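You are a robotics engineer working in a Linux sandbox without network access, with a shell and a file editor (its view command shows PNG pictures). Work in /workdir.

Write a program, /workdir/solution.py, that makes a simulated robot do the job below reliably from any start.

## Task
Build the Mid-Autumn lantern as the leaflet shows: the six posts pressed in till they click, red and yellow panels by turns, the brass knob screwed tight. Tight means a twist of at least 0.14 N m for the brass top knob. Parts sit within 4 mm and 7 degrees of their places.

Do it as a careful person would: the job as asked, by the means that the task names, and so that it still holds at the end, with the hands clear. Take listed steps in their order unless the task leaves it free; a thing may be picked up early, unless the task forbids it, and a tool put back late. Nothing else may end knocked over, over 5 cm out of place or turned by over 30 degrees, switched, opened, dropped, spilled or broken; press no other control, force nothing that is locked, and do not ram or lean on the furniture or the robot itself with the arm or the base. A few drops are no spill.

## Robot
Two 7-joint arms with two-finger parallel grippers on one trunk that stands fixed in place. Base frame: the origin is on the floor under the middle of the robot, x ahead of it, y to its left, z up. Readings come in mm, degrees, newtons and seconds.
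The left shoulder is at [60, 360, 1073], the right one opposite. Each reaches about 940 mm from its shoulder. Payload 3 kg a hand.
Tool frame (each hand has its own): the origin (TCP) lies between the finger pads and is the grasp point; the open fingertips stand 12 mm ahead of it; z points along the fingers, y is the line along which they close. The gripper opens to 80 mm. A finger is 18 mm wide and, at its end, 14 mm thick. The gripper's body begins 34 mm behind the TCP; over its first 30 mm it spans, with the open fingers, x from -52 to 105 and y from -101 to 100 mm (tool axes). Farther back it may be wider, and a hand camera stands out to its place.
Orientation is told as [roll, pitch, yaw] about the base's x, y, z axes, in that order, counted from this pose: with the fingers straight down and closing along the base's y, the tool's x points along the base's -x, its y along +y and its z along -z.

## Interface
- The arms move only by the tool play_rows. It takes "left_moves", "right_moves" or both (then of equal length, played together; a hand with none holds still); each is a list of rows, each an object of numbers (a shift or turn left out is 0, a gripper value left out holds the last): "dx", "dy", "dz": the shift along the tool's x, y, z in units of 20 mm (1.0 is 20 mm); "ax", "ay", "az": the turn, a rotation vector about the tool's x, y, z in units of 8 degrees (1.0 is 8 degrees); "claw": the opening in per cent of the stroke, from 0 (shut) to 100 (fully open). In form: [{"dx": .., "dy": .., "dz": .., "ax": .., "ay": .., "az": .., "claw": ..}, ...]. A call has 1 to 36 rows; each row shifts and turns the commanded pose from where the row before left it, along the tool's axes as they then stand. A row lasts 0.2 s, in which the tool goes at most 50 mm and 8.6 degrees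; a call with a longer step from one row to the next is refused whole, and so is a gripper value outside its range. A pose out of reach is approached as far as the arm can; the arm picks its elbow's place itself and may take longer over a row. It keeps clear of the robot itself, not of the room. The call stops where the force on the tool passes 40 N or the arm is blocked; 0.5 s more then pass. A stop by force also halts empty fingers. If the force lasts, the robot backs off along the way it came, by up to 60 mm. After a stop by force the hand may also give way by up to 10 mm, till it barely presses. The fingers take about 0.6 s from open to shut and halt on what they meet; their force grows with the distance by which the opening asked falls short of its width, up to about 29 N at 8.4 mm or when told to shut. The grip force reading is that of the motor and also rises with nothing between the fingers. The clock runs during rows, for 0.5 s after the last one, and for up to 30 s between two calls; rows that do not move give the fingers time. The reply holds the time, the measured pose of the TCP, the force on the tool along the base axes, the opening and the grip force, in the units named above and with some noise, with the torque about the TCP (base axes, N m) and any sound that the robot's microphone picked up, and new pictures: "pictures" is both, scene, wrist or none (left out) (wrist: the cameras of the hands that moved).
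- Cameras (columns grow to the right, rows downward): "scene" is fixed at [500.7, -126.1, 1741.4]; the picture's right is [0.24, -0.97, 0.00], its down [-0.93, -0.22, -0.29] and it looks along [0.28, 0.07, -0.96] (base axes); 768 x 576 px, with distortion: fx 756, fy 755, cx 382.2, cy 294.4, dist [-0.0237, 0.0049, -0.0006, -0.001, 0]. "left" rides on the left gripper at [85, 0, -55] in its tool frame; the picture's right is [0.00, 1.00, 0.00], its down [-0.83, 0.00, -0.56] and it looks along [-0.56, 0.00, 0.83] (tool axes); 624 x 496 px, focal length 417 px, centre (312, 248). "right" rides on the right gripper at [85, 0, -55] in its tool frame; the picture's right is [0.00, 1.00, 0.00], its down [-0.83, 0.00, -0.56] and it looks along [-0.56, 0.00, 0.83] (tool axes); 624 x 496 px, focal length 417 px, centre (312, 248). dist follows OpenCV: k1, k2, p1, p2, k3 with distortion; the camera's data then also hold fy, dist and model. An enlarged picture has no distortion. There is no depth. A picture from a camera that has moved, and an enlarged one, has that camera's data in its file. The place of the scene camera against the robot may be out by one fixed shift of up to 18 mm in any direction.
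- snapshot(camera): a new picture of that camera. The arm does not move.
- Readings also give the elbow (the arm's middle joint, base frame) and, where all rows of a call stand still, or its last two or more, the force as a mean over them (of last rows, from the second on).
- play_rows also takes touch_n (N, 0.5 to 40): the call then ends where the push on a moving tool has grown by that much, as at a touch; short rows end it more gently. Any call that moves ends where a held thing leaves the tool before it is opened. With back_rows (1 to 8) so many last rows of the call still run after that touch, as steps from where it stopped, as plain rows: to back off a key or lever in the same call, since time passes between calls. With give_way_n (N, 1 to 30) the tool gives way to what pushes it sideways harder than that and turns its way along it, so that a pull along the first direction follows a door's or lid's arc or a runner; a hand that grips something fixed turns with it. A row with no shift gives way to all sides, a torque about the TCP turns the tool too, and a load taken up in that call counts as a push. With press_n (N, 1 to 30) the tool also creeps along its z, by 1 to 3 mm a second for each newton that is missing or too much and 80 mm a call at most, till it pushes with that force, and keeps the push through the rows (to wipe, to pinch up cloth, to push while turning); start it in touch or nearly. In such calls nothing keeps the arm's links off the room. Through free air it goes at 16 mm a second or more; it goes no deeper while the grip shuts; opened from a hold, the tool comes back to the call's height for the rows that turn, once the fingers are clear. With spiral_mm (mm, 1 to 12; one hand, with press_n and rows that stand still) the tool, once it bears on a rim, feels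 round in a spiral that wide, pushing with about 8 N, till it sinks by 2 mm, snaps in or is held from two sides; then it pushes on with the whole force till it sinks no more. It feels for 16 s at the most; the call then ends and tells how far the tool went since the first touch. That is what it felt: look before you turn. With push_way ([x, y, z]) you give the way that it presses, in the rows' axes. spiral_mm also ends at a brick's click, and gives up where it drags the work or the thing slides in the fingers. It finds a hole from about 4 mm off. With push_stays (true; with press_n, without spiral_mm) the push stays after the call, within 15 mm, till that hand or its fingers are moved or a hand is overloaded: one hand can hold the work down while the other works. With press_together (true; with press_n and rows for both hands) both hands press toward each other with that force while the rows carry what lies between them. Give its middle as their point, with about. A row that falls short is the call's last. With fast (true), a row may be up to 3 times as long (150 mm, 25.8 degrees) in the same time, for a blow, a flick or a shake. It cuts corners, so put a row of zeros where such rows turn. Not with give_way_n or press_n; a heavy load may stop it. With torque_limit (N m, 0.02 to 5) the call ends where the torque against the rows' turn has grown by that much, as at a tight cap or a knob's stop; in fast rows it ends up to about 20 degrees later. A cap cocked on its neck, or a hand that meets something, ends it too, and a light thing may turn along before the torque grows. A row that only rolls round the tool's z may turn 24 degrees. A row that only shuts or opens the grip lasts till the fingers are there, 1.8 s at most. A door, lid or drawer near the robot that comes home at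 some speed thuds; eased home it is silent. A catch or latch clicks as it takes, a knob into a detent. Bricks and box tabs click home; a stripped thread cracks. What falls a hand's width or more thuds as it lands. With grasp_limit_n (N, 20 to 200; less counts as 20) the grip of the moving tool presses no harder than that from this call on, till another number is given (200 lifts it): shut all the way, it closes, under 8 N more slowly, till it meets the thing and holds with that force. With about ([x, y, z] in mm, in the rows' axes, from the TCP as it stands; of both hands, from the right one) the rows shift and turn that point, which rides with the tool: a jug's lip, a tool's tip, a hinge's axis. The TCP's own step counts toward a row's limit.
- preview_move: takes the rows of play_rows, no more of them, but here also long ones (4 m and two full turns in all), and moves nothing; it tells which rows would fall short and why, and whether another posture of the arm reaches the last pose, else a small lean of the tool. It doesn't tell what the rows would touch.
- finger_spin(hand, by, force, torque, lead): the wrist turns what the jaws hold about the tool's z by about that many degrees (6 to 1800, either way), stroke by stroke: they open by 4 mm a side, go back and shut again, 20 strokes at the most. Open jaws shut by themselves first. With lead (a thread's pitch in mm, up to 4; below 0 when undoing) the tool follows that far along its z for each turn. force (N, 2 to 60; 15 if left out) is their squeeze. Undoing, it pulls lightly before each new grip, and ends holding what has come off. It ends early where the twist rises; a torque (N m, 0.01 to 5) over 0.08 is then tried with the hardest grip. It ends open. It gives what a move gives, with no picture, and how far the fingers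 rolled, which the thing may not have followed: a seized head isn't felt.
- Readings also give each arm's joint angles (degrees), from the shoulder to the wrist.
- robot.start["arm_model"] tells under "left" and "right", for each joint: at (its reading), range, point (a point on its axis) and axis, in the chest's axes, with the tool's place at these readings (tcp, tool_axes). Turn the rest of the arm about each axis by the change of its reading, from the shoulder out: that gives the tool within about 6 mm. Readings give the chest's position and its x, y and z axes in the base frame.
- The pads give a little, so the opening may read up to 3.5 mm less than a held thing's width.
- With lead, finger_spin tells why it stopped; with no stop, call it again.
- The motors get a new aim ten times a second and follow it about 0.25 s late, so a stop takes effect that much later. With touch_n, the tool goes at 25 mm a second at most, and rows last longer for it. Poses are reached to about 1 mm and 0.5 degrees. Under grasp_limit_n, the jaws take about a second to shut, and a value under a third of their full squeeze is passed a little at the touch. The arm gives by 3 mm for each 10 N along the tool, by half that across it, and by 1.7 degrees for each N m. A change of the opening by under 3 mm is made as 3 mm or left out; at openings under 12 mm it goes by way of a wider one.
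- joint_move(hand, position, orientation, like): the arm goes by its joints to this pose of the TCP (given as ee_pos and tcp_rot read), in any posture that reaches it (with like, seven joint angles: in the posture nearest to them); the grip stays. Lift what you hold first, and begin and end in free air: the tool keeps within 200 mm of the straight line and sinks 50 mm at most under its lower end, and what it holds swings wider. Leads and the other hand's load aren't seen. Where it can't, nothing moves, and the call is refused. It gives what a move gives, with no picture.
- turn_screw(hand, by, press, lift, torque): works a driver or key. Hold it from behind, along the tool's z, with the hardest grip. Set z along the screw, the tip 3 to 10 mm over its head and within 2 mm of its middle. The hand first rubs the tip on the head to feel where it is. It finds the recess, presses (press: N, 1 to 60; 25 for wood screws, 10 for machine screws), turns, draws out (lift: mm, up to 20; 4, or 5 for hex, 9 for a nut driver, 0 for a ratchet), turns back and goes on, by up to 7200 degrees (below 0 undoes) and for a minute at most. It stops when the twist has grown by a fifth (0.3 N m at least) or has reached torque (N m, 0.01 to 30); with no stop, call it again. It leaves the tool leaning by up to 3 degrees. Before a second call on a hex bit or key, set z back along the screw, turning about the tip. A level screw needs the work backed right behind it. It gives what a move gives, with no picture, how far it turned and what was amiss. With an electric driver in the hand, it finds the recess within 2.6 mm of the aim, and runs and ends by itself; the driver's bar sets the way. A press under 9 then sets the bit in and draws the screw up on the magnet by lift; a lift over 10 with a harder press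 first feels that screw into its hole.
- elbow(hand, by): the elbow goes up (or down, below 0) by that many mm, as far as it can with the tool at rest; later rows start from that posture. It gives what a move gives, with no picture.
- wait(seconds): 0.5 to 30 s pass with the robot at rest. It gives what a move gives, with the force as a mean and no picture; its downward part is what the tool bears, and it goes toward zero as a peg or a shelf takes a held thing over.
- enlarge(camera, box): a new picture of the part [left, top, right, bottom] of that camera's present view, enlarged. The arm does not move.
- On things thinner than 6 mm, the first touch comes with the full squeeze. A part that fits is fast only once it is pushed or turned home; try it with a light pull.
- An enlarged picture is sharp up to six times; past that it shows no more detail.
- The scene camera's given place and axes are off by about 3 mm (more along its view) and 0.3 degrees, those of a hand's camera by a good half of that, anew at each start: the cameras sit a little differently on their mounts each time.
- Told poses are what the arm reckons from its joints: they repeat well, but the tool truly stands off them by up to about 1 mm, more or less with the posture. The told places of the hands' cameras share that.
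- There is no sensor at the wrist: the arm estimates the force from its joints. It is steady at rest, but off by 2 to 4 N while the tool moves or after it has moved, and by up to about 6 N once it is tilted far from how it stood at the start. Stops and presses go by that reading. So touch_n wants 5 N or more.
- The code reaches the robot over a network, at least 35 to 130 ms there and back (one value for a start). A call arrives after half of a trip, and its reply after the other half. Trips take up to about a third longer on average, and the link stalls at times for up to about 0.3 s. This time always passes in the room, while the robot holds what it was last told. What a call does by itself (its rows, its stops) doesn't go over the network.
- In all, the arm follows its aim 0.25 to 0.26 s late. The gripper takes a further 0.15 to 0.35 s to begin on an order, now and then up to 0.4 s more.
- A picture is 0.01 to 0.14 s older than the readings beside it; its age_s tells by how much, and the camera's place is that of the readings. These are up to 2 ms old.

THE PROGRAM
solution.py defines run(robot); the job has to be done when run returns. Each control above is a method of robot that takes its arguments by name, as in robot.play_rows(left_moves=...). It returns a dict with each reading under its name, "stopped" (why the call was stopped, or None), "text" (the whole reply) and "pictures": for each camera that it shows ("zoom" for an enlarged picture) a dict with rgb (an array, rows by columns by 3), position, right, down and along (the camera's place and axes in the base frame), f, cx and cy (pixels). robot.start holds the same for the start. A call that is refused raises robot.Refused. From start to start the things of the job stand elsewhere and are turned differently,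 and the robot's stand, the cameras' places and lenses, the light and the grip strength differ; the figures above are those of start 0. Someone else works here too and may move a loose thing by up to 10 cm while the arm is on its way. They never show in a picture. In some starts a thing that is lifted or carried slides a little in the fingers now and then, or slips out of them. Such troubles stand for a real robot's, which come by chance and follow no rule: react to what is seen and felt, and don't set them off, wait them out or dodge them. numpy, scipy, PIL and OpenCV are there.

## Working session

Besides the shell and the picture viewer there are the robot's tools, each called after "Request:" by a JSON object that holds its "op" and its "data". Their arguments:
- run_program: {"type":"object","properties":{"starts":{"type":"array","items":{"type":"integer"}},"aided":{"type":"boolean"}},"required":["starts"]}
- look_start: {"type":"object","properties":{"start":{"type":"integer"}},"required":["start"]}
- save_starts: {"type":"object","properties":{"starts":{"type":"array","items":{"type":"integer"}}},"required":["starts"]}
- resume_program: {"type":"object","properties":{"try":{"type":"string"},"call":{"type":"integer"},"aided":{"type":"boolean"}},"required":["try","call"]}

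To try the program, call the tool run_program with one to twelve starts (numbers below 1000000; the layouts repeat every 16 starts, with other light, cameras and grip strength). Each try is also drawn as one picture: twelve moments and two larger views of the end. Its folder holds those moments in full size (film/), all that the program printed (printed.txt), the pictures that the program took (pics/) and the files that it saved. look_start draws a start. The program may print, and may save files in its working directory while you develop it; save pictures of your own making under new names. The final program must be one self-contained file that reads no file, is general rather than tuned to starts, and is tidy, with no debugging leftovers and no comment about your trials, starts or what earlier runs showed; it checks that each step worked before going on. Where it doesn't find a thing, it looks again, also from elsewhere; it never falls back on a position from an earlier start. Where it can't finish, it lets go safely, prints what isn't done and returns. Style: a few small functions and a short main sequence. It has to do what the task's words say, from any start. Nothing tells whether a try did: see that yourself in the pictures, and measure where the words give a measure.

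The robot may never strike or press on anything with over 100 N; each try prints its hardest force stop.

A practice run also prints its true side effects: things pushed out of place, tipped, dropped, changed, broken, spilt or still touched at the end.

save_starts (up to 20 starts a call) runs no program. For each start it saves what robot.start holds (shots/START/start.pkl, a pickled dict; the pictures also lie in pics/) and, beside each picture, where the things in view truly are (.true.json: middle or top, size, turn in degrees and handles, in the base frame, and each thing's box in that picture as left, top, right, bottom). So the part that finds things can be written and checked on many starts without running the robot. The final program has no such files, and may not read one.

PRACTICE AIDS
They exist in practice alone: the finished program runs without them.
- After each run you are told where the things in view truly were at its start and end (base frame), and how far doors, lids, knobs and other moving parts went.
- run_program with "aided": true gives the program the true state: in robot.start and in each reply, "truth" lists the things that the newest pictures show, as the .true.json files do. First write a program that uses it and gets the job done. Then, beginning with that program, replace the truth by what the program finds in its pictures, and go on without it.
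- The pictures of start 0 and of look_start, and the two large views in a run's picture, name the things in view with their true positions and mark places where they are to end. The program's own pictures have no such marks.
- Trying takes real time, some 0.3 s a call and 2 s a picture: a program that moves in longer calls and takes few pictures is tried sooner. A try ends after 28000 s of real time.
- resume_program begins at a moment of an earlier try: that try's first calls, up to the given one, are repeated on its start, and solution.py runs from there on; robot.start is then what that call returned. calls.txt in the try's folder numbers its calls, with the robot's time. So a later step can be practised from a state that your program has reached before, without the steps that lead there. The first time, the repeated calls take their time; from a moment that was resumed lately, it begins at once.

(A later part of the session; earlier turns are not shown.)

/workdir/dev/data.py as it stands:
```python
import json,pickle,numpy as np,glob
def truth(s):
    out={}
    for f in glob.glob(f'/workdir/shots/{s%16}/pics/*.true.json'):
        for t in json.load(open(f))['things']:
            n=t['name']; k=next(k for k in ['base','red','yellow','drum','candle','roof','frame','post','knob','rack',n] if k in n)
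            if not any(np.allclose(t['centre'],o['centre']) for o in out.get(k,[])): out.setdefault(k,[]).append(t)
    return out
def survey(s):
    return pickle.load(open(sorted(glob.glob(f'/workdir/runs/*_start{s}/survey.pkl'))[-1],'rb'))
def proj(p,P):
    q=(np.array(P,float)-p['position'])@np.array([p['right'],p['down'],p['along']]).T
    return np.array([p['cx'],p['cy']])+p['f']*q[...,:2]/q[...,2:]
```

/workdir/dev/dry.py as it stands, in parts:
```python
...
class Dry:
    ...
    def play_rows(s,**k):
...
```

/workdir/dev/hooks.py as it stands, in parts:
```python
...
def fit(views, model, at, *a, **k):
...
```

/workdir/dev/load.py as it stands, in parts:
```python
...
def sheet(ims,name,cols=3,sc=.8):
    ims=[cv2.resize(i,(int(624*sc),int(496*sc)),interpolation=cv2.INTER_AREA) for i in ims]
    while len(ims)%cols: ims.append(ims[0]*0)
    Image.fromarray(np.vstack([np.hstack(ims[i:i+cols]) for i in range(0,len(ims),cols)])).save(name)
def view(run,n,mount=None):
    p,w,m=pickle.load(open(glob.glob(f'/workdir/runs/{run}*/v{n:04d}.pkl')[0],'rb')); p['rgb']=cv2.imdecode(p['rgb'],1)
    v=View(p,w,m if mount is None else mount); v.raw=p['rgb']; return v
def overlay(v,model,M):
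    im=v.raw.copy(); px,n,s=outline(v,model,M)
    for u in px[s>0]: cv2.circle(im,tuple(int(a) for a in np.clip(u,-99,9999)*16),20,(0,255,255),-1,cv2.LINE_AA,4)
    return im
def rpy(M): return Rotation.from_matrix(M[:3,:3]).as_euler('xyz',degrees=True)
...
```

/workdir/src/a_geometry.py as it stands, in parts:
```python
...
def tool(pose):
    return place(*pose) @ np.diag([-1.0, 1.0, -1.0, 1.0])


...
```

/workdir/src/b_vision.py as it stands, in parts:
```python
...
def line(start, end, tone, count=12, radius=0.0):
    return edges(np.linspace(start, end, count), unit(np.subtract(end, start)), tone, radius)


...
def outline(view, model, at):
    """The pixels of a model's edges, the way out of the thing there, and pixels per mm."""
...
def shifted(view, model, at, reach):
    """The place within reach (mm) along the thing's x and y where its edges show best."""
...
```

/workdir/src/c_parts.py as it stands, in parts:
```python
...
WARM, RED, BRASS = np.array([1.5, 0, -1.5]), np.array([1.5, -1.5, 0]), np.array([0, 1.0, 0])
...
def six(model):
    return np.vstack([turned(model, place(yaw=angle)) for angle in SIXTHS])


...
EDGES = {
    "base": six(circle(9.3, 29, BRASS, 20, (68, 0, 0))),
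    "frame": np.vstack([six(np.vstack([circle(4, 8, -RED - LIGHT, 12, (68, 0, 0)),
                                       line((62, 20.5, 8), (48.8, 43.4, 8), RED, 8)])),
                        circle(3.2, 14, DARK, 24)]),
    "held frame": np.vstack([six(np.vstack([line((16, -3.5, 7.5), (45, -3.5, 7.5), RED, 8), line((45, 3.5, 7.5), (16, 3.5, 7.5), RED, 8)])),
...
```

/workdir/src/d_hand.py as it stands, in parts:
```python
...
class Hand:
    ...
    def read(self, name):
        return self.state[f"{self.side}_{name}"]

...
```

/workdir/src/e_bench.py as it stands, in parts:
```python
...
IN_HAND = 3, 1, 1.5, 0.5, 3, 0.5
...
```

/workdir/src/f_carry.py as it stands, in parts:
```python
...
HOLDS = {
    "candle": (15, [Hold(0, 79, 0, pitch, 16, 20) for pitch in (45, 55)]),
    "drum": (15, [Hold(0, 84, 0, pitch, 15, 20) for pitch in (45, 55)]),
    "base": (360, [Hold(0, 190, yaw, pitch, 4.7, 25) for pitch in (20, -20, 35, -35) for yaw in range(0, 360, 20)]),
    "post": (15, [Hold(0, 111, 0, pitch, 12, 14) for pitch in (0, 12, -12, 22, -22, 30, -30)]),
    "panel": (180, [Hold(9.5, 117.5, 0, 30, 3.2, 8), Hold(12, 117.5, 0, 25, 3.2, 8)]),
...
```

```bash
cd /workdir && tail -n 12 runs/025_start17/log.txt | cut -c1-260; echo; tail -n 12 runs/025_start26/log.txt | cut -c1-260; echo; tail -n 24 runs/025_start21/log.txt | cut -c1-230; grep -E '^(56[0-9]|545|546) ' runs/025_start21/truth.txt | grep -o -E "^[0-9]+|\{'name': 'brass top knob[^}]*\}"; tail -n 3 runs/025_start17/truth.txt | grep -o -E "^[0-9]+|\{'name': 'brass top knob[^}]*\}"
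```

```text
102 r play_rows 36 {} t213.3 [479.8, -449.6, 1080.5] [0.0, 0.0, 0.2] F[1.1, -1.9, 0.2] w80.1 g0.0 q[-23.1, -21.3, 10.3, 139.3, 4.2, 61.7, -15.7]   [12.2s]
103 l preview_move 8 {} every row is in reach [0.3s]
104 l preview_move 10 {} every row is in reach [0.3s]
105 l play_rows 18 {} t217.6 [603.5, -147.2, 953.6] [0.0, -19.6, 6.9] F[0.4, 0.3, -0.2] w21.1 g0.1 q[20.6, 40.5, 32.5, 86.3, -46.0, 53.8, 77.9]   [6.4s]
106 l play_rows 3 {} t219.1 [603.4, -147.0, 953.6] [0.4, -19.9, 6.7] F[0.4, 0.4, -0.3] w35.0 g0.0 q[20.9, 40.6, 32.2, 86.1, -46.2, 54.3, 77.9]   [2.6s]
107 l play_rows 7 {} t221.1 [603.4, -147.0, 766.9] [0.4, -19.9, 6.7] F[-0.2, 0.9, -0.5] w35.0 g0.0 q[25.5, 58.6, 24.9, 81.6, -57.8, 42.4, 87.7]   [2.9s]
108 l play_rows 4 {'touch_n': 6} t223.3 [603.9, -146.6, 735.3] [0.3, -19.9, 6.8] F[0.6, 1.2, 2.7] w35.0 g0.1 q[26.8, 62.3, 23.2, 79.2, -58.7, 40.6, 88.6]   [3.5s]
109 l play_rows 3 {} t224.9 [603.8, -146.5, 735.2] [0.3, -19.9, 6.8] F[-0.2, 0.6, 1.6] w20.9 g28.4 q[26.8, 62.3, 23.2, 79.2, -58.7, 40.6, 88.5]   [3.2s]
110 l play_rows 36 {} t226.5 [603.2, -147.6, 878.5] [0.1, -20.1, 6.6] F[1.9, 1.2, -0.2] w0.0 g22.2 q[22.0, 46.9, 30.0, 86.6, -51.9, 48.5, 82.7] stopped in row 5 (left hand): the held thing left the tool; the commanded pose is now the measured one  [3.5s]
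111 r snapshot 0 {'camera': 'scene'} ['stopped', 'taken', 'truth'] [1.2s]
112 l snapshot 0 {'camera': 'left'} ['stopped', 'taken', 'truth'] [0.7s]
113 r snapshot 0 {'camera': 'right'} ['stopped', 'taken', 'truth'] [0.7s]

77 l preview_move 7 {} every row is in reach [0.3s]
78 l play_rows 13 {} t149.1 [617.3, 14.3, 954.9] [0.0, -0.1, -141.5] F[0.7, -1.1, 0.5] w34.0 g0.1 q[-14.0, 39.1, 55.0, 99.2, -36.0, 61.2, -88.3]   [4.4s]
79 l enlarge 0 {'camera': 'left', 'box': [136, 0, 489, 281]} ['stopped', '1.77 times; it has an f, cx and cy of its own', 'truth'] [1.3s]
   fit [79] [643.28  34.81 719.96] rpy[   0.      0.   -141.56] moved[-0.12 -0.56  0.  ] agree 0.90
80 l play_rows 3 {} t151.0 [617.5, 14.3, 954.9] [0.0, -0.1, -141.5] F[0.6, -1.1, 0.6] w20.1 g0.1 q[-14.0, 39.1, 55.0, 99.2, -36.0, 61.2, -88.3]   [2.1s]
81 l play_rows 7 {} t153.0 [617.6, 13.8, 765.3] [0.0, -0.1, -141.5] F[0.4, -0.5, -0.3] w20.1 g0.1 q[-4.8, 56.0, 41.2, 97.3, -48.8, 46.3, -82.0]   [2.6s]
82 l play_rows 4 {'touch_n': 6} t155.3 [617.5, 14.1, 733.5] [0.0, -0.1, -141.5] F[0.1, -1.6, 2.4] w20.1 g0.1 q[-3.0, 59.3, 38.8, 95.5, -50.4, 44.2, -81.4]   [3.0s]
83 l play_rows 3 {} t157.0 [617.5, 14.1, 733.5] [0.0, -0.1, -141.5] F[0.2, -1.8, 2.6] w7.0 g37.8 q[-3.0, 59.3, 38.8, 95.5, -50.4, 44.2, -81.4]   [2.8s]
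84 l play_rows 17 {} t158.6 [616.8, 14.6, 902.4] [0.0, -0.1, -141.5] F[0.2, 0.2, 0.1] w0.0 g29.7 q[-11.8, 43.0, 51.3, 100.5, -39.6, 56.4, -86.3] stopped in row 5 (left hand): the held thing left the tool; the commanded pose is now the measured one  [3.5s]
85 r snapshot 0 {'camera': 'scene'} ['stopped', 'taken', 'truth'] [2.1s]
86 l snapshot 0 {'camera': 'left'} ['stopped', 'taken', 'truth'] [1.2s]
87 r snapshot 0 {'camera': 'right'} ['stopped', 'taken', 'truth'] [0.8s]

547 l preview_move 5 {} every row is in reach [0.6s]
548 l preview_move 13 {} every row is in reach [0.3s]
549 l play_rows 8 {} t897.4 [604.4, 302.2, 954.8] [0.3, 45.9, -151.5] F[2.6, 2.2, 0.1] w45.4 g0.1 q[17.0, 4.4, -10.7, 137.5, -94.5, 23.4, -58.7]   [5.0s]
550 l play_rows 3 {} t898.8 [604.4, 302.3, 954.7] [0.3, 45.9, -151.5] F[2.6, 2.1, 0.1] w35.5 g0.0 q[17.0, 4.4, -10.7, 137.5, -94.5, 23.4, -58.7]   [2.1s]
551 l play_rows 7 {} t900.9 [605.0, 302.2, 767.8] [0.3, 45.9, -151.5] F[-0.8, -0.7, -0.4] w35.5 g0.0 q[18.1, 32.3, -9.2, 126.5, -123.5, 27.5, -20.8]   [3.0s]
552 l play_rows 4 {'touch_n': 6} t903.1 [604.3, 302.0, 736.1] [0.3, 45.9, -151.5] F[-0.4, -0.5, 0.9] w35.5 g0.3 q[17.4, 37.2, -7.9, 124.1, -126.1, 29.2, -17.0]   [3.5s]
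553 l play_rows 3 {} t904.8 [604.4, 301.9, 736.2] [0.3, 45.9, -151.5] F[0.0, -0.6, 1.1] w20.9 g26.1 q[17.4, 37.2, -7.9, 124.0, -126.1, 29.2, -17.0]   [3.7s]
554 l play_rows 36 {} t912.7 [606.6, 303.7, 981.5] [0.0, 0.0, 0.0] F[0.0, -1.1, -2.3] w20.9 g26.4 q[21.7, 6.7, -16.1, 124.5, 2.4, 49.2, 4.2]   [24.7s]
555 l play_rows 12 {} t915.8 [606.5, 304.0, 756.7] [0.0, -28.0, 0.1] F[0.3, -0.4, -1.4] w20.9 g26.0 q[17.1, 38.1, -11.4, 137.2, -6.2, -22.6, 16.2]   [8.9s]
556 l play_rows 7 {'touch_n': 6} t917.8 [606.7, 303.4, 737.0] [0.0, -28.0, 0.1] F[0.2, 0.1, -2.8] w20.9 g26.8 q[16.9, 41.6, -11.0, 135.4, -5.8, -24.3, 16.4]   [5.0s]
557 l play_rows 6 {} t919.8 [606.7, 303.4, 737.0] [0.0, -28.0, 0.1] F[0.1, 0.1, -2.2] w34.8 g0.2 q[16.9, 41.6, -11.0, 135.4, -5.8, -24.3, 16.4]   [3.7s]
558 l play_rows 8 {} t922.0 [607.4, 304.6, 955.2] [0.0, -28.0, 0.1] F[1.9, 0.5, 0.1] w34.8 g0.0 q[27.8, 4.5, -23.1, 144.2, -10.5, 3.8, 15.6]   [3.5s]
559 l preview_move 5 {} every row is in reach [0.7s]
560 l preview_move 11 {} every row is in reach [0.2s]
561 l play_rows 6 {} t924.3 [608.7, 304.1, 955.6] [-0.2, -0.1, 0.0] F[1.4, -1.1, -1.5] w34.8 g0.0 q[23.7, 9.5, -18.1, 125.3, 4.4, 45.6, 2.7]   [2.6s]
562 l enlarge 0 {'camera': 'left', 'box': [256, 68, 371, 159]} ['stopped', '5.43 times; it has an f, cx and cy of its own', 'truth'] [0.8s]
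   fit [562] [607.38 303.45 720.  ] rpy[ 0.  0. -0.] moved[-0.37 -0.    0.  ] agree 0.74
563 l play_rows 3 {} t925.8 [608.8, 304.1, 955.7] [0.1, 0.3, 0.0] F[1.4, -1.2, -1.4] w37.9 g0.0 q[23.7, 9.7, -18.2, 125.0, 4.1, 46.2, 3.0]   [2.2s]
564 l play_rows 7 {} t927.8 [606.3, 303.2, 768.1] [0.0, 0.2, 0.1] F[-0.9, -2.1, -0.2] w37.9 g0.0 q[18.2, 32.6, -10.8, 124.9, 14.5, 23.7, -4.2]   [3.5s]
565 l play_rows 4 {'touch_n': 6} t930.1 [606.5, 302.8, 735.6] [0.0, 0.2, 0.1] F[1.6, 0.4, -0.5] w37.9 g0.1 q[16.8, 37.4, -9.0, 123.1, 15.7, 20.7, -5.0]   [3.3s]
566 l play_rows 3 {} t931.7 [606.8, 302.8, 736.1] [0.0, 0.2, 0.1] F[1.0, -0.3, -0.7] w0.0 g20.1 q[16.8, 37.3, -9.0, 123.2, 15.7, 20.7, -5.0]   [2.8s]
567 r snapshot 0 {'camera': 'scene'} ['stopped', 'taken', 'truth'] [1.2s]
568 l snapshot 0 {'camera': 'left'} ['stopped', 'taken', 'truth'] [0.8s]
569 r snapshot 0 {'camera': 'right'} ['stopped', 'taken', 'truth'] [0.9s]
546
562
567
568
{'name': 'brass top knob', 'centre': [612.0, 218.0, 736.0], 'size': [22.0, 22.0, 32.0], 'yaw': -169.0, 'tilt': 0, 'foot_top_z': [720.0, 752.0]}
569
{'name': 'brass top knob', 'centre': [612.0, 218.0, 736.0], 'size': [22.0, 22.0, 32.0], 'yaw': -169.0, 'tilt': 0, 'foot_top_z': [720.0, 752.0]}
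111
112
113
```

```bash
cd /workdir && cat runs/025_start19/printed.txt | grep -v steer | sed -n '8,110p' | cut -c1-170
```

```text
panel rack [ 693.7 -305. ] 0.8023385650768671
== 1 calibrate frame call 14 t 21.5 real 45
left mount [ 1.23 -1.21 -0.26  0.22 -0.04  0.08] 0.9045138888888888 [639.19  90.14 720.02] 40.181252955682616
== 2 install candle call 22 t 41.7 real 75
plan candle left (0, 79, 0, 45, 16, 20) [11.2, 8.5] [594.3 235.6 799.   45.   45. ] [ 815.6  -45.   841.  -191.9   45. ]
picked candle 15.1
   in hand [-1.02 -0.1   0.85] 0.7857142857142857
   short 1.6650636701377834 [-0.2, 0.4, -1.2]
   sits [-0.7  -0.61  0.  ] 0.64
== 3 install drum call 49 t 97.9 real 204
plan drum left (0, 84, 0, 45, 15, 20) [11.2, 8.5] [ 671.2  385.6  804.  -165.    45. ] [ 816.38  -44.3   846.   -192.39   45.  ]
picked drum 14.7
   in hand [2.96 0.11 1.46] 1.0
   short -0.587174146004827 [0.3, 1.5, -1.9]
   sits [-0.49 -0.47  0.  ] 1.0
== 4 bring_base_near call 74 t 135.6 real 286
way [725.76 -57.18 720.  ] [ 635. -100.  720.] [15. 23. 31. 39. 48. 56. 64. 69. 65. 61. 57. 54. 54. 47. 41. 35. 30. 28. 29. 30. 31. 33. 33. 34.]
plan frame left (34, 13.5, 0, 0, 6.2, 14) [11.2, 11.2] [665.17 112.07 733.52  40.18   0.  ] [ 600.56   83.    733.5  -150.      0.  ]
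picked frame 7.1
knob [647.5 -44.4] 63.70000000000001 1.0
plan lying knob left (0, 14.5, 180, 0, 21.0, 14) [10.7, 11.2] [ 647.5  -44.4  734.5 -116.3    0. ] [610.  220.  734.5 -30.    0. ]
picked lying knob 21.2
plan base left (0, 190, 120, 35, 4.7, 25) [10.4, 11.2] [ 816.52  -44.35  910.   -207.39   35.  ] [ 635.   -100.    910.   -200.67   35.  ]
picked base 4.6
== 5 calibrate base call 113 t 224.6 real 450
right mount [-1.58 -0.35 -4.55 -0.03 -0.09 -0.06] 0.75625 [ 635.53 -100.5   719.99] 39.125909457593295
== 6 install post 0 base call 122 t 247.8 real 489
plan post 0 right (0, 111, 0, -30, 12, 14) [3.6, 10.6] [ 864.62 -188.67  843.    -13.9   -30.  ] [688.28 -57.59 847.99 -65.87 -30.  ]
picked post 0 12.0
   in hand [-1.37 -0.65  1.7 ] 0.725
   short 1.7014968745394299 [4.0, -1.7, 2.6]
   pressed 12 [2.7, -4.1, 22.0] snap
   sits [ 0.43 -1.2   0.  ] 0.9111111111111111
== 7 install post 1 base call 151 t 296.0 real 590
plan post 1 right (0, 111, 0, -12, 12, 14) [4.0, 11.2] [ 854.53 -229.44  843.     16.1   -12.  ] [625.54 -30.56 847.99  68.04 -12.  ]
picked post 1 12.0
   in hand [-1.2   0.28  0.83] 0.8875
   short 1.438703569184213 [0.4, 1.7, 4.0]
   pressed 12 [-2.3, 0.6, 21.8] snap
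   sits [ 0.47 -0.06  0.  ] 0.8658536585365854
== 8 install post 2 base call 180 t 340.1 real 684
plan post 2 right (0, 111, 0, -12, 12, 14) [4.1, 11.2] [ 844.44 -270.21  843.     16.1   -12.  ] [571.65 -77.08 847.99  39.32 -12.  ]
picked post 2 12.0
   in hand [-0.29  0.26  1.82] 0.8846153846153846
   short 1.2388812239100844 [1.4, -0.7, 2.0]
   pressed 12 [-0.8, -1.9, 21.2] snap
   sits [ 0.37 -0.1   0.  ] 0.9024390243902439
== 9 install post 3 base call 208 t 381.8 real 778
plan post 3 right (0, 111, 0, -12, 12, 14) [8.9, 11.2] [ 834.36 -310.99  843.     31.1   -12.  ] [ 580.86 -144.92  847.99   39.35  -12.  ]
picked post 3 11.5
   in hand [-1.62 -0.09  1.45] 0.8125
   short 2.152609040642915 [2.8, 2.0, 2.4]
   pressed 8 [-0.3, 2.4, 16.8] snap
   sits [ 0.4  -0.01  0.  ] 0.8048780487804879
== 10 install post 4 base call 236 t 423.4 real 879
plan post 4 right (0, 111, 0, -12, 12, 14) [9.8, 11.2] [ 824.27 -351.76  843.     31.1   -12.  ] [ 644.62 -168.54  847.99   39.38  -12.  ]
picked post 4 11.5
   in hand [-0.21  0.17  0.93] 0.8875
   short 1.5370861786839214 [2.8, -0.9, 5.0]
   pressed 8 [0.4, -0.9, 16.1] snap
   sits [ 0.37 -0.03  0.  ] 0.975609756097561
== 11 install post 5 base call 263 t 463.7 real 982
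plan post 5 right (0, 111, 0, -12, 12, 14) [10.6, 11.2] [ 814.18 -392.53  843.      1.1   -12.  ] [ 697.03 -125.85  847.99    9.34  -12.  ]
picked post 5 11.5
   in hand [-0.19  0.14  1.22] 0.85
   short 1.1311286353902688 [3.4, -0.1, 3.0]
   pressed 12 [-0.3, -2.8, 21.6] snap
   sits [ 0.44 -0.18  0.  ] 0.9634146341463414
== 12 install panel 0 call 291 t 505.9 real 1092
plan panel 0 right (9.5, 117.5, 0, 30, 3.2, 8) [11.2, 7.4] [ 715.97 -212.16  849.5   160.8    30.  ] [643.89 -42.47 853.79 159.21  30.  ]
picked panel 0 3.4
   in hand [-1.21 -0.55  2.34] 1.0
   short 8.028256403650175 [3.1, -1.0, -1.0]
   in hand [-2.07 -0.02  1.75] 1.0
   short 0.4408142894026241 [3.4, -1.0, 2.5]
   sits [0.06 2.22 0.  ] 0.925
== 13 install panel 1 call 326 t 560.5 real 1226
plan panel 1 right (12, 117.5, 0, 25, 3.2, 8) [11.2, 6.4] [ 688.62 -283.11  849.5   160.8    25.  ] [572.09 -98.45 853.79  99.28  25.  ]
picked panel 1 3.4
   in hand [-0.37  0.05  0.45] 1.0
   short -0.36247340971021913 [4.1, -1.0, -1.3]
   sits [-0.2  -7.85  0.  ] 1.0
== 14 install panel 2 call 350 t 594.2 real 1310
plan panel 2 right (9.5, 117.5, 0, 30, 3.2, 8) [11.2, 7.2] [ 703.47 -248.05  849.5   160.8    30.  ] [ 662.33 -152.2   853.79  219.31   30.  ]
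picked panel 2 3.4
   in hand [-0.54 -0.17  0.11] 1.0
   short -0.49934642486823577 [2.9, 0.0, 0.6]
   sits [-0.38 -7.74  0.  ] 0.975
== 15 install panel 3 call 374 t 628.1 real 1397
plan panel 3 right (9.5, 117.5, 0, 30, 3.2, 8) [11.2, 7.4] [ 678.48 -319.82  849.5   160.8    30.  ] [587.59 -61.61 853.79 219.32  30.  ]
picked panel 3 3.4
   in hand [-0.5  -0.23  0.21] 1.0
   short -0.8020895075735552 [1.4, 0.7, -1.3]
   sits [0.04 1.73 0.  ] 0.95
== 16 install panel 4 call 398 t 662.1 real 1484
plan panel 4 right (12, 117.5, 0, 25, 3.2, 8) [11.2, 6.4] [ 663.62 -354.88  849.5   160.8    25.  ] [ 600.34 -152.17  853.79  159.27   25.  ]
picked panel 4 3.4
   in hand [-1.11 -0.49  1.93] 1.0
   short 0.742306888995472 [3.5, -1.8, 1.6]
   sits [ 0.06 -7.65  0.  ] 0.975
== 17 install panel 5 call 423 t 696.9 real 1572
plan panel 5 right (9.5, 117.5, 0, 30, 3.2, 8) [11.2, 7.3] [ 653.49 -391.59  849.5   160.8    30.  ] [ 691.95 -100.75  853.79  -80.7    30.  ]
picked panel 5 3.4
```

```bash
cd /workdir && stat -c '%y %n' runs/025_start*/{s0.pkl,log.txt,film.png} | cut -c12-19,36-; python - <<'EOF'
exec(open('/workdir/dev/load.py').read())
ims=[]
for r,ns in (('025_start17',(111,112)),('025_start26',(85,86))):
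    fs=sorted(glob.glob(f'runs/{r}/pics/*.png'))
    print(fs[-4:])
    ims+=[np.array(Image.open(f).convert('RGB')) for f in fs[-3:-1]]
for f in sorted(glob.glob('runs/025_start19/f04[5-7]*.jpg'))[:6]: print(f)
ims+=[np.array(Image.open(f)) for f in (sorted(glob.glob('runs/025_start19/f04[5-7]*.jpg'))[i] for i in (1,3))]
sheet(ims,'tmp/m.png',2,.9)
EOF
```

```text
06:14:40 runs/025_start17/s0.pkl
06:14:41 runs/025_start19/s0.pkl
06:14:41 runs/025_start21/s0.pkl
06:14:41 runs/025_start26/s0.pkl
06:22:15 runs/025_start17/log.txt
06:47:19 runs/025_start19/log.txt
06:50:46 runs/025_start21/log.txt
06:19:59 runs/025_start26/log.txt
00:00:00 runs/025_start17/film.png
00:00:00 runs/025_start19/film.png
00:00:00 runs/025_start21/film.png
00:00:00 runs/025_start26/film.png
['runs/025_start17/pics/124_zoom.png', 'runs/025_start17/pics/135_scene.png', 'runs/025_start17/pics/136_left.png', 'runs/025_start17/pics/137_right.png']
['runs/025_start26/pics/099_zoom.png', 'runs/025_start26/pics/106_scene.png', 'runs/025_start26/pics/107_left.png', 'runs/025_start26/pics/108_right.png']
runs/025_start19/f0453.jpg
runs/025_start19/f0461.jpg
runs/025_start19/f0462.jpg
runs/025_start19/f0472.jpg
runs/025_start19/f0473.jpg
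```

View /workdir/tmp/m.png

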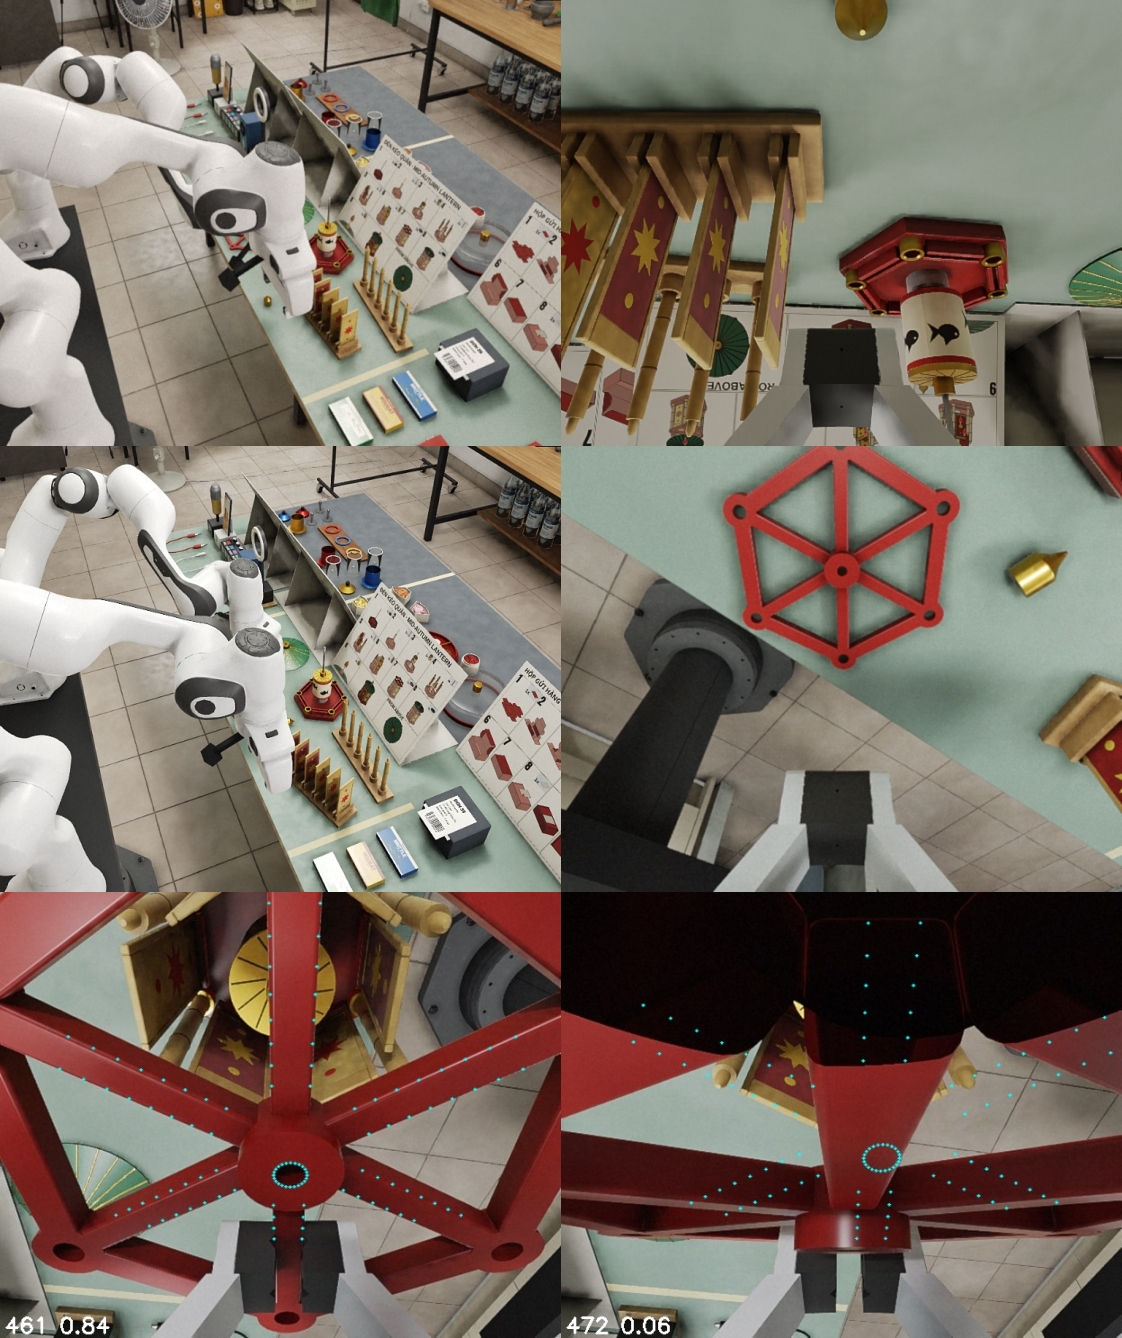

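```bash
cd /workdir && sed -n '/^5[6-9] /,/^7[0-2] /p' runs/025_start17/log.txt | head -24 | cut -c1-250; echo; for r in 19 21; do grep -n "fit \[4[5-9][0-9]\]\|fit \[50[0-9]\]" runs/025_start$r/log.txt | head -8; done; for r in 19 21; do grep -E '^(4[4-9][0-9]|50[0-9]) ' runs/025_start$r/truth.txt | grep -o -E "^[0-9]+|\{'name': 'six[^}]*\}" | tr '\n' ' ' | sed 's/} /}\n/g' | head -6; done
```

```text
56 l play_rows 4 {'touch_n': 6} t115.9 [607.8, 239.7, 803.7] [-0.3, 44.9, 59.6] F[-0.2, 1.7, 0.3] w35.5 g0.0 q[-6.1, 39.2, 8.4, 106.1, 37.2, 64.9, 36.0]   [4.2s]
57 l play_rows 3 {} t117.6 [607.8, 239.7, 803.6] [-0.3, 44.9, 59.6] F[-0.2, 1.7, 0.3] w15.1 g28.2 q[-6.1, 39.2, 8.4, 106.1, 37.2, 64.9, 36.0]   [3.2s]
58 l play_rows 4 {} t119.0 [607.7, 239.4, 828.4] [-0.3, 44.9, 59.6] F[-1.2, 1.1, -2.8] w15.1 g27.4 q[-6.2, 36.2, 8.4, 107.0, 37.0, 66.7, 37.2]   [2.8s]
59 l play_rows 36 {} t126.8 [652.4, 103.9, 1028.4] [0.1, -0.1, -106.8] F[0.1, 1.7, 0.6] w15.1 g28.2 q[1.1, 20.6, 25.2, 99.4, -9.7, 62.1, -77.3]   [18.5s]
60 l play_rows 22 {} t131.7 [811.8, -41.7, 1028.8] [-0.1, 44.8, 162.9] F[-0.8, 2.4, -2.5] w15.1 g28.1 q[12.7, 45.4, 20.3, 75.1, -50.4, 22.6, -135.0]   [12.3s]
61 l play_rows 3 {} t132.9 [812.0, -41.5, 1037.5] [0.0, 44.8, 162.9] F[-1.9, 1.1, -1.8] w15.1 g27.8 q[12.4, 44.8, 20.9, 74.9, -49.8, 23.4, -135.8]   [2.8s]
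62 l enlarge 0 {'camera': 'left', 'box': [131, 208, 493, 496]} ['stopped', '1.72 times; it has an f, cx and cy of its own', 'truth'] [0.7s]
   fit [62] [809.72 -40.45 955.99] rpy[ -0.17  -1.51 162.9 ] moved[-1.39  0.72  2.49] agree 0.95
63 l enlarge 0 {'camera': 'left', 'box': [191, 257, 430, 447]} ['stopped', '2.61 times; it has an f, cx and cy of its own', 'truth'] [1.0s]
   fit [63] [813.4  -41.28 720.  ] rpy[ 0.    0.   27.85] moved[-0.34  0.41  0.  ] agree 0.88
64 l play_rows 3 {} t134.4 [812.3, -42.8, 1038.3] [0.2, 46.1, 163.0] F[0.7, 1.3, -2.5] w15.1 g28.5 q[13.0, 44.7, 19.8, 75.2, -51.1, 21.7, -134.0]   [3.4s]
65 l play_rows 3 {'touch_n': 6} t135.9 [812.4, -42.0, 1023.1] [0.2, 46.1, 163.0] F[1.9, 2.2, 1.5] w15.1 g27.9 q[13.5, 45.7, 18.7, 75.3, -52.2, 20.5, -132.6]   [3.9s]
66 l play_rows 5 {'touch_n': 6} t137.5 [813.6, -42.3, 1017.6] [0.2, 46.1, 163.0] F[1.1, 2.3, 0.3] w15.1 g27.8 q[13.7, 46.3, 18.3, 74.9, -52.4, 20.1, -132.3]   [2.8s]
67 l play_rows 4 {'touch_n': 6} t138.9 [814.0, -41.4, 1012.7] [0.2, 46.1, 163.0] F[0.8, 1.4, 1.0] w15.1 g28.6 q[13.8, 46.7, 18.0, 75.0, -52.8, 19.7, -131.9]   [2.8s]
68 l play_rows 4 {'touch_n': 6} t140.2 [814.1, -41.1, 1007.5] [0.2, 46.1, 163.0] F[0.3, 1.3, -0.7] w15.1 g27.5 q[14.0, 47.1, 17.6, 75.0, -53.1, 19.2, -131.5]   [2.7s]
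69 l play_rows 6 {'touch_n': 6} t142.0 [814.0, -42.0, 997.4] [0.2, 46.1, 163.0] F[0.9, 1.6, -0.5] w15.1 g27.8 q[14.5, 47.8, 16.8, 74.8, -53.9, 18.5, -130.4]   [4.2s]
70 l play_rows 15 {'touch_n': 6} t145.7 [814.2, -41.5, 928.8] [0.2, 46.1, 163.1] F[-0.1, 1.2, -0.9] w15.1 g28.0 q[17.6, 53.8, 11.2, 72.7, -58.3, 13.4, -123.9] stopped in row 7 (left hand): the force on the tool changed by as much as was asked; the co

532:   fit [453] [632.12 100.85 720.  ] rpy[   0.      0.   -149.89] moved[-0.26 -0.41  0.  ] agree 0.96
541:   fit [461] [ 632.83 -105.23  953.74] rpy[ 0.2   1.02 99.69] moved[ 1.51 -4.15  4.56] agree 0.84
543:   fit [462] [ 632.27 -101.27  719.99] rpy[ 0.    0.   39.29] moved[ 0.13 -0.36  0.  ] agree 0.78
554:   fit [472] [ 629.31 -112.67  954.87] rpy[ 0.08  1.63 99.69] moved[ 0.56 -2.13  1.86] agree 0.06
556:   fit [473] [ 633.35 -107.95  719.99] rpy[ 0.    0.   39.29] moved[0. 0. 0.] agree 0.00
567:   fit [483] [ 629.71 -112.62  955.75] rpy[-0.04 -1.68 99.61] moved[-0.62 -1.32  2.54] agree 0.11
569:   fit [484] [623.4  -98.   719.99] rpy[ 0.    0.   39.29] moved[0. 0. 0.] agree 0.00
580:   fit [494] [ 630.07 -113.19  957.33] rpy[ 0.   -0.02 99.33] moved[-0.19 -2.57  3.85] agree 0.10
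529:   fit [450] [634.3  -10.83 719.96] rpy[ 0.  0. 47.] moved[-0.14  0.48  0.  ] agree 0.94
540:   fit [460] [639.46 -11.53 956.1 ] rpy[  0.29   1.64 167.08] moved[ 1.56 -0.27  1.37] agree 0.72
542:   fit [461] [634.51 -10.71 719.96] rpy[ 0.    0.   46.94] moved[-0.04  0.22  0.  ] agree 0.94
553:   fit [471] [638.84 -12.23 956.68] rpy[  0.52   2.98 166.99] moved[ 1.04 -0.35  1.01] agree 0.71
555:   fit [472] [634.27 -10.86 719.96] rpy[ 0.    0.   46.98] moved[0.24 0.22 0.  ] agree 0.94
567:   fit [483] [639.13 -11.58 956.74] rpy[ -0.2    3.76 166.98] moved[-0.18  0.02 -0.08] agree 0.70
569:   fit [484] [634.47 -10.69 719.96] rpy[ 0.  0. 47.] moved[-0.05  0.27  0.  ] agree 1.00
580:   fit [494] [637.6  -11.76 956.4 ] rpy[ -0.07   4.53 166.82] moved[-0.09  0.21  0.26] agree 0.67
447 {'name': 'six-sided top frame', 'centre': [632.0, 101.0, 727.0], 'size': [155.0, 134.0, 14.0], 'yaw': 90.0, 'tilt': 0, 'foot_top_z': [720.0, 734.0]}
448 {'name': 'six-sided top frame', 'centre': [632.0, 101.0, 727.0], 'size': [155.0, 134.0, 14.0], 'yaw': 90.0, 'tilt': 0, 'foot_top_z': [720.0, 734.0]}
453 {'name': 'six-sided top frame', 'centre': [632.0, 101.0, 727.0], 'size': [155.0, 134.0, 14.0], 'yaw': 90.0, 'tilt': 0, 'foot_top_z': [720.0, 734.0]}
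461 {'name': 'six-sided top frame', 'centre': [632.0, -101.0, 956.0], 'size': [155.0, 134.0, 14.0], 'yaw': -20.0, 'tilt': 0, 'foot_top_z': [948.0, 963.0]}
462 {'name': 'six-sided top frame', 'centre': [632.0, -101.0, 956.0], 'size': [155.0, 134.0, 14.0], 'yaw': -20.0, 'tilt': 0, 'foot_top_z': [948.0, 963.0]}
472 {'name': 'six-sided top frame', 'centre': [632.0, -98.0, 969.0], 'size': [155.0, 134.0, 14.0], 'yaw': -17.0, 'tilt': 32, 'foot_top_z': [911.0, 1026.0]}
441 {'name': 'six-sided top frame', 'centre': [628.0, 180.0, 727.0], 'size': [155.0, 134.0, 14.0], 'yaw': -90.0, 'tilt': 0, 'foot_top_z': [720.0, 734.0]}
449 {'name': 'six-sided top frame', 'centre': [633.0, -11.0, 956.0], 'size': [155.0, 134.0, 14.0], 'yaw': -133.0, 'tilt': 0, 'foot_top_z': [948.0, 963.0]}
450 {'name': 'six-sided top frame', 'centre': [633.0, -11.0, 956.0], 'size': [155.0, 134.0, 14.0], 'yaw': -133.0, 'tilt': 0, 'foot_top_z': [948.0, 963.0]}
460 {'name': 'six-sided top frame', 'centre': [634.0, -10.0, 956.0], 'size': [155.0, 134.0, 14.0], 'yaw': -133.0, 'tilt': 2, 'foot_top_z': [947.0, 966.0]}
461 {'name': 'six-sided top frame', 'centre': [634.0, -10.0, 956.0], 'size': [155.0, 134.0, 14.0], 'yaw': -133.0, 'tilt': 2, 'foot_top_z': [947.0, 966.0]}
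471 {'name': 'six-sided top frame', 'centre': [633.0, -11.0, 957.0], 'size': [155.0, 134.0, 14.0], 'yaw': -133.0, 'tilt': 3, 'foot_top_z': [945.0, 968.0]}
```

```bash
cd /workdir && grep -n -B3 "fit \[46[01]\]" runs/025_start19/log.txt | cut -c1-140 | head -5; grep -B3 "fit \[449\]\|fit \[460\]" runs/025_start21/log.txt | cut -c1-140; grep -B3 "fit \[46[0-9]\]" runs/020_start0/log.txt | cut -c1-140 | head -5; python - <<'EOF'
exec(open('/workdir/dev/load.py').read())
import re
def handpose(run,n):
    last=None
    for l in open(f'runs/{run}/log.txt'):
        m=re.match(r'(\d+) (\w) play_rows.* t[\d.]+ (\[.*?\]) (\[.*?\])',l)
        if m and int(m[1])<n: last=tool([*eval(m[3]),*eval(m[4])[::-1]])
    return last
spokes=lambda: np.vstack([line((16, -3.5, 7.5), (45, -3.5, 7.5), RED, 8), line((45, 3.5, 7.5), (16, 3.5, 7.5), RED, 8)])
models={'old':EDGES['held frame'],
 'table':EDGES['frame'],
 'both':np.vstack([EDGES['frame'],six(spokes())]),
}
ims=[]
for run,n in (('025_start19',461),('025_start21',449),('025_start21',460),('020_start0',464)):
    try: v=view(run,n)
    except Exception as e: print(run,n,e); continue
    H=handpose(run,n); at=H@inv(HOLDS['frame'][1][0].matrix)
    for k,m in models.items():
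        m=m[outline(v,m,at)[2]>0]
        out,ag=fit([v],m,shifted(v,m,at,6),IN_HAND,3); D=inv(at)@out
        print(run,n,k,len(m),D[:3,3],rpy(D),round(ag,2))
    ims.append(overlay(v,models['both'],at))
sheet(ims,'tmp/m.png',2,.9)
EOF
```

```text
538-459 r play_rows 23 {} t763.0 [626.5, -67.9, 958.6] [0.1, -0.2, 99.7] F[2.8, 1.2, -1.8] w6.9 g30.9 q[9.1, 23.3, 20.0, 105.5, -9.5, 52.8, 
539-460 r play_rows 3 {} t764.2 [626.3, -67.8, 962.8] [0.0, -0.2, 99.7] F[2.8, 0.1, -1.8] w6.9 g31.0 q[9.0, 23.0, 20.1, 105.3, -9.3, 53.3, -
540-461 r enlarge 0 {'camera': 'right', 'box': [0, 0, 624, 496]} ['stopped', '1.00 times; it has an f, cx and cy of its own', 'truth'] [0.9s
541:   fit [461] [ 632.83 -105.23  953.74] rpy[ 0.2   1.02 99.69] moved[ 1.51 -4.15  4.56] agree 0.84
447 r play_rows 14 {} t759.0 [600.8, -3.0, 959.3] [0.2, -0.2, 167.0] F[0.1, 1.1, 1.0] w7.0 g25.8 q[-0.3, 29.4, 38.5, 102.0, -21.5, 56.4, -12
448 r play_rows 3 {} t760.3 [600.7, -3.1, 963.2] [0.2, -0.2, 167.1] F[0.0, 1.2, 0.6] w7.0 g25.7 q[-0.4, 29.1, 38.7, 101.9, -21.3, 56.8, -120
449 r enlarge 0 {'camera': 'right', 'box': [0, 0, 624, 496]} ['stopped', '1.00 times; it has an f, cx and cy of its own', 'truth'] [1.3s]
   fit [449] [638.46 -11.88 955.36] rpy[  0.24  -0.15 167.  ] moved[ 5.04 -0.93  5.78] agree 0.78
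--
458 r play_rows 7 {'touch_n': 6} t772.0 [596.8, -1.2, 936.7] [-0.2, 0.2, 166.8] F[0.0, 0.4, 0.9] w7.0 g25.9 q[0.4, 30.6, 37.6, 103.8, -22.9,
459 r play_rows 3 {} t773.2 [601.1, -2.9, 962.7] [0.1, -0.4, 167.3] F[1.7, 0.2, -0.8] w7.0 g26.1 q[-0.4, 29.3, 38.7, 101.6, -21.1, 57.0, -12
460 r enlarge 0 {'camera': 'right', 'box': [0, 0, 624, 496]} ['stopped', '1.00 times; it has an f, cx and cy of its own', 'truth'] [1.0s]
   fit [460] [639.46 -11.53 956.1 ] rpy[  0.29   1.64 167.08] moved[ 1.56 -0.27  1.37] agree 0.72
462 l play_rows 22 {} t771.2 [596.1, 2.1, 957.5] [0.0, -0.1, -154.8] F[-0.6, 0.1, -2.9] w7.2 g28.8 q[8.6, 26.0, 28.1, 103.5, -14.6, 54.1, -1
463 l play_rows 3 {} t772.5 [596.1, 2.1, 961.7] [0.0, -0.1, -155.1] F[0.1, 0.5, -2.8] w7.2 g29.6 q[8.5, 25.7, 28.2, 103.3, -14.5, 54.6, -112
464 l enlarge 0 {'camera': 'left', 'box': [0, 0, 624, 496]} ['stopped', '1.00 times; it has an f, cx and cy of its own'] [0.9s]
   fit [464] [627.22  16.84 947.82] rpy[   0.34    1.04 -155.25] moved[-0.04  0.22 -0.32] agree 0.77
465 l enlarge 0 {'camera': 'left', 'box': [112, 0, 510, 316]} ['stopped', '1.57 times; it has an f, cx and cy of its own'] [1.9s]
025_start19 461 old 117 [-3.56 -0.08  4.01] [ 0.24  1.33 -0.01] 0.85
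025_start19 461 table 54 [0.2  0.04 0.28] [ 0.09 -0.22  0.03] 0.8
025_start19 461 both 147 [-3.48 -0.04  3.89] [0.44 1.29 0.06] 0.78
025_start21 449 old 114 [-4.76  0.14  5.74] [ 0.15  0.04 -0.04] 0.75
025_start21 449 table 48 [-1.03  0.01  1.  ] [-0.65  0.62  0.03] 0.79
025_start21 449 both 138 [ 0.42  0.13 -0.22] [0.12 0.22 0.03] 0.61
025_start21 460 old 114 [-0.08  0.04  1.16] [0.55 2.19 0.13] 0.64
025_start21 460 table 48 [-0.82 -0.05  1.63] [-0.32  2.43 -0.05] 0.79
025_start21 460 both 138 [0.37 0.03 0.66] [ 0.34  2.14 -0.03] 0.63
020_start0 464 old 116 [-0.23 -0.01 -0.39] [0.66 0.61 0.26] 0.74
020_start0 464 table 50 [-1.84 -0.15  1.1 ] [-0.46  0.2  -0.12] 0.8
020_start0 464 both 142 [-0.77 -0.11  0.32] [0.24 0.04 0.  ] 0.77
```

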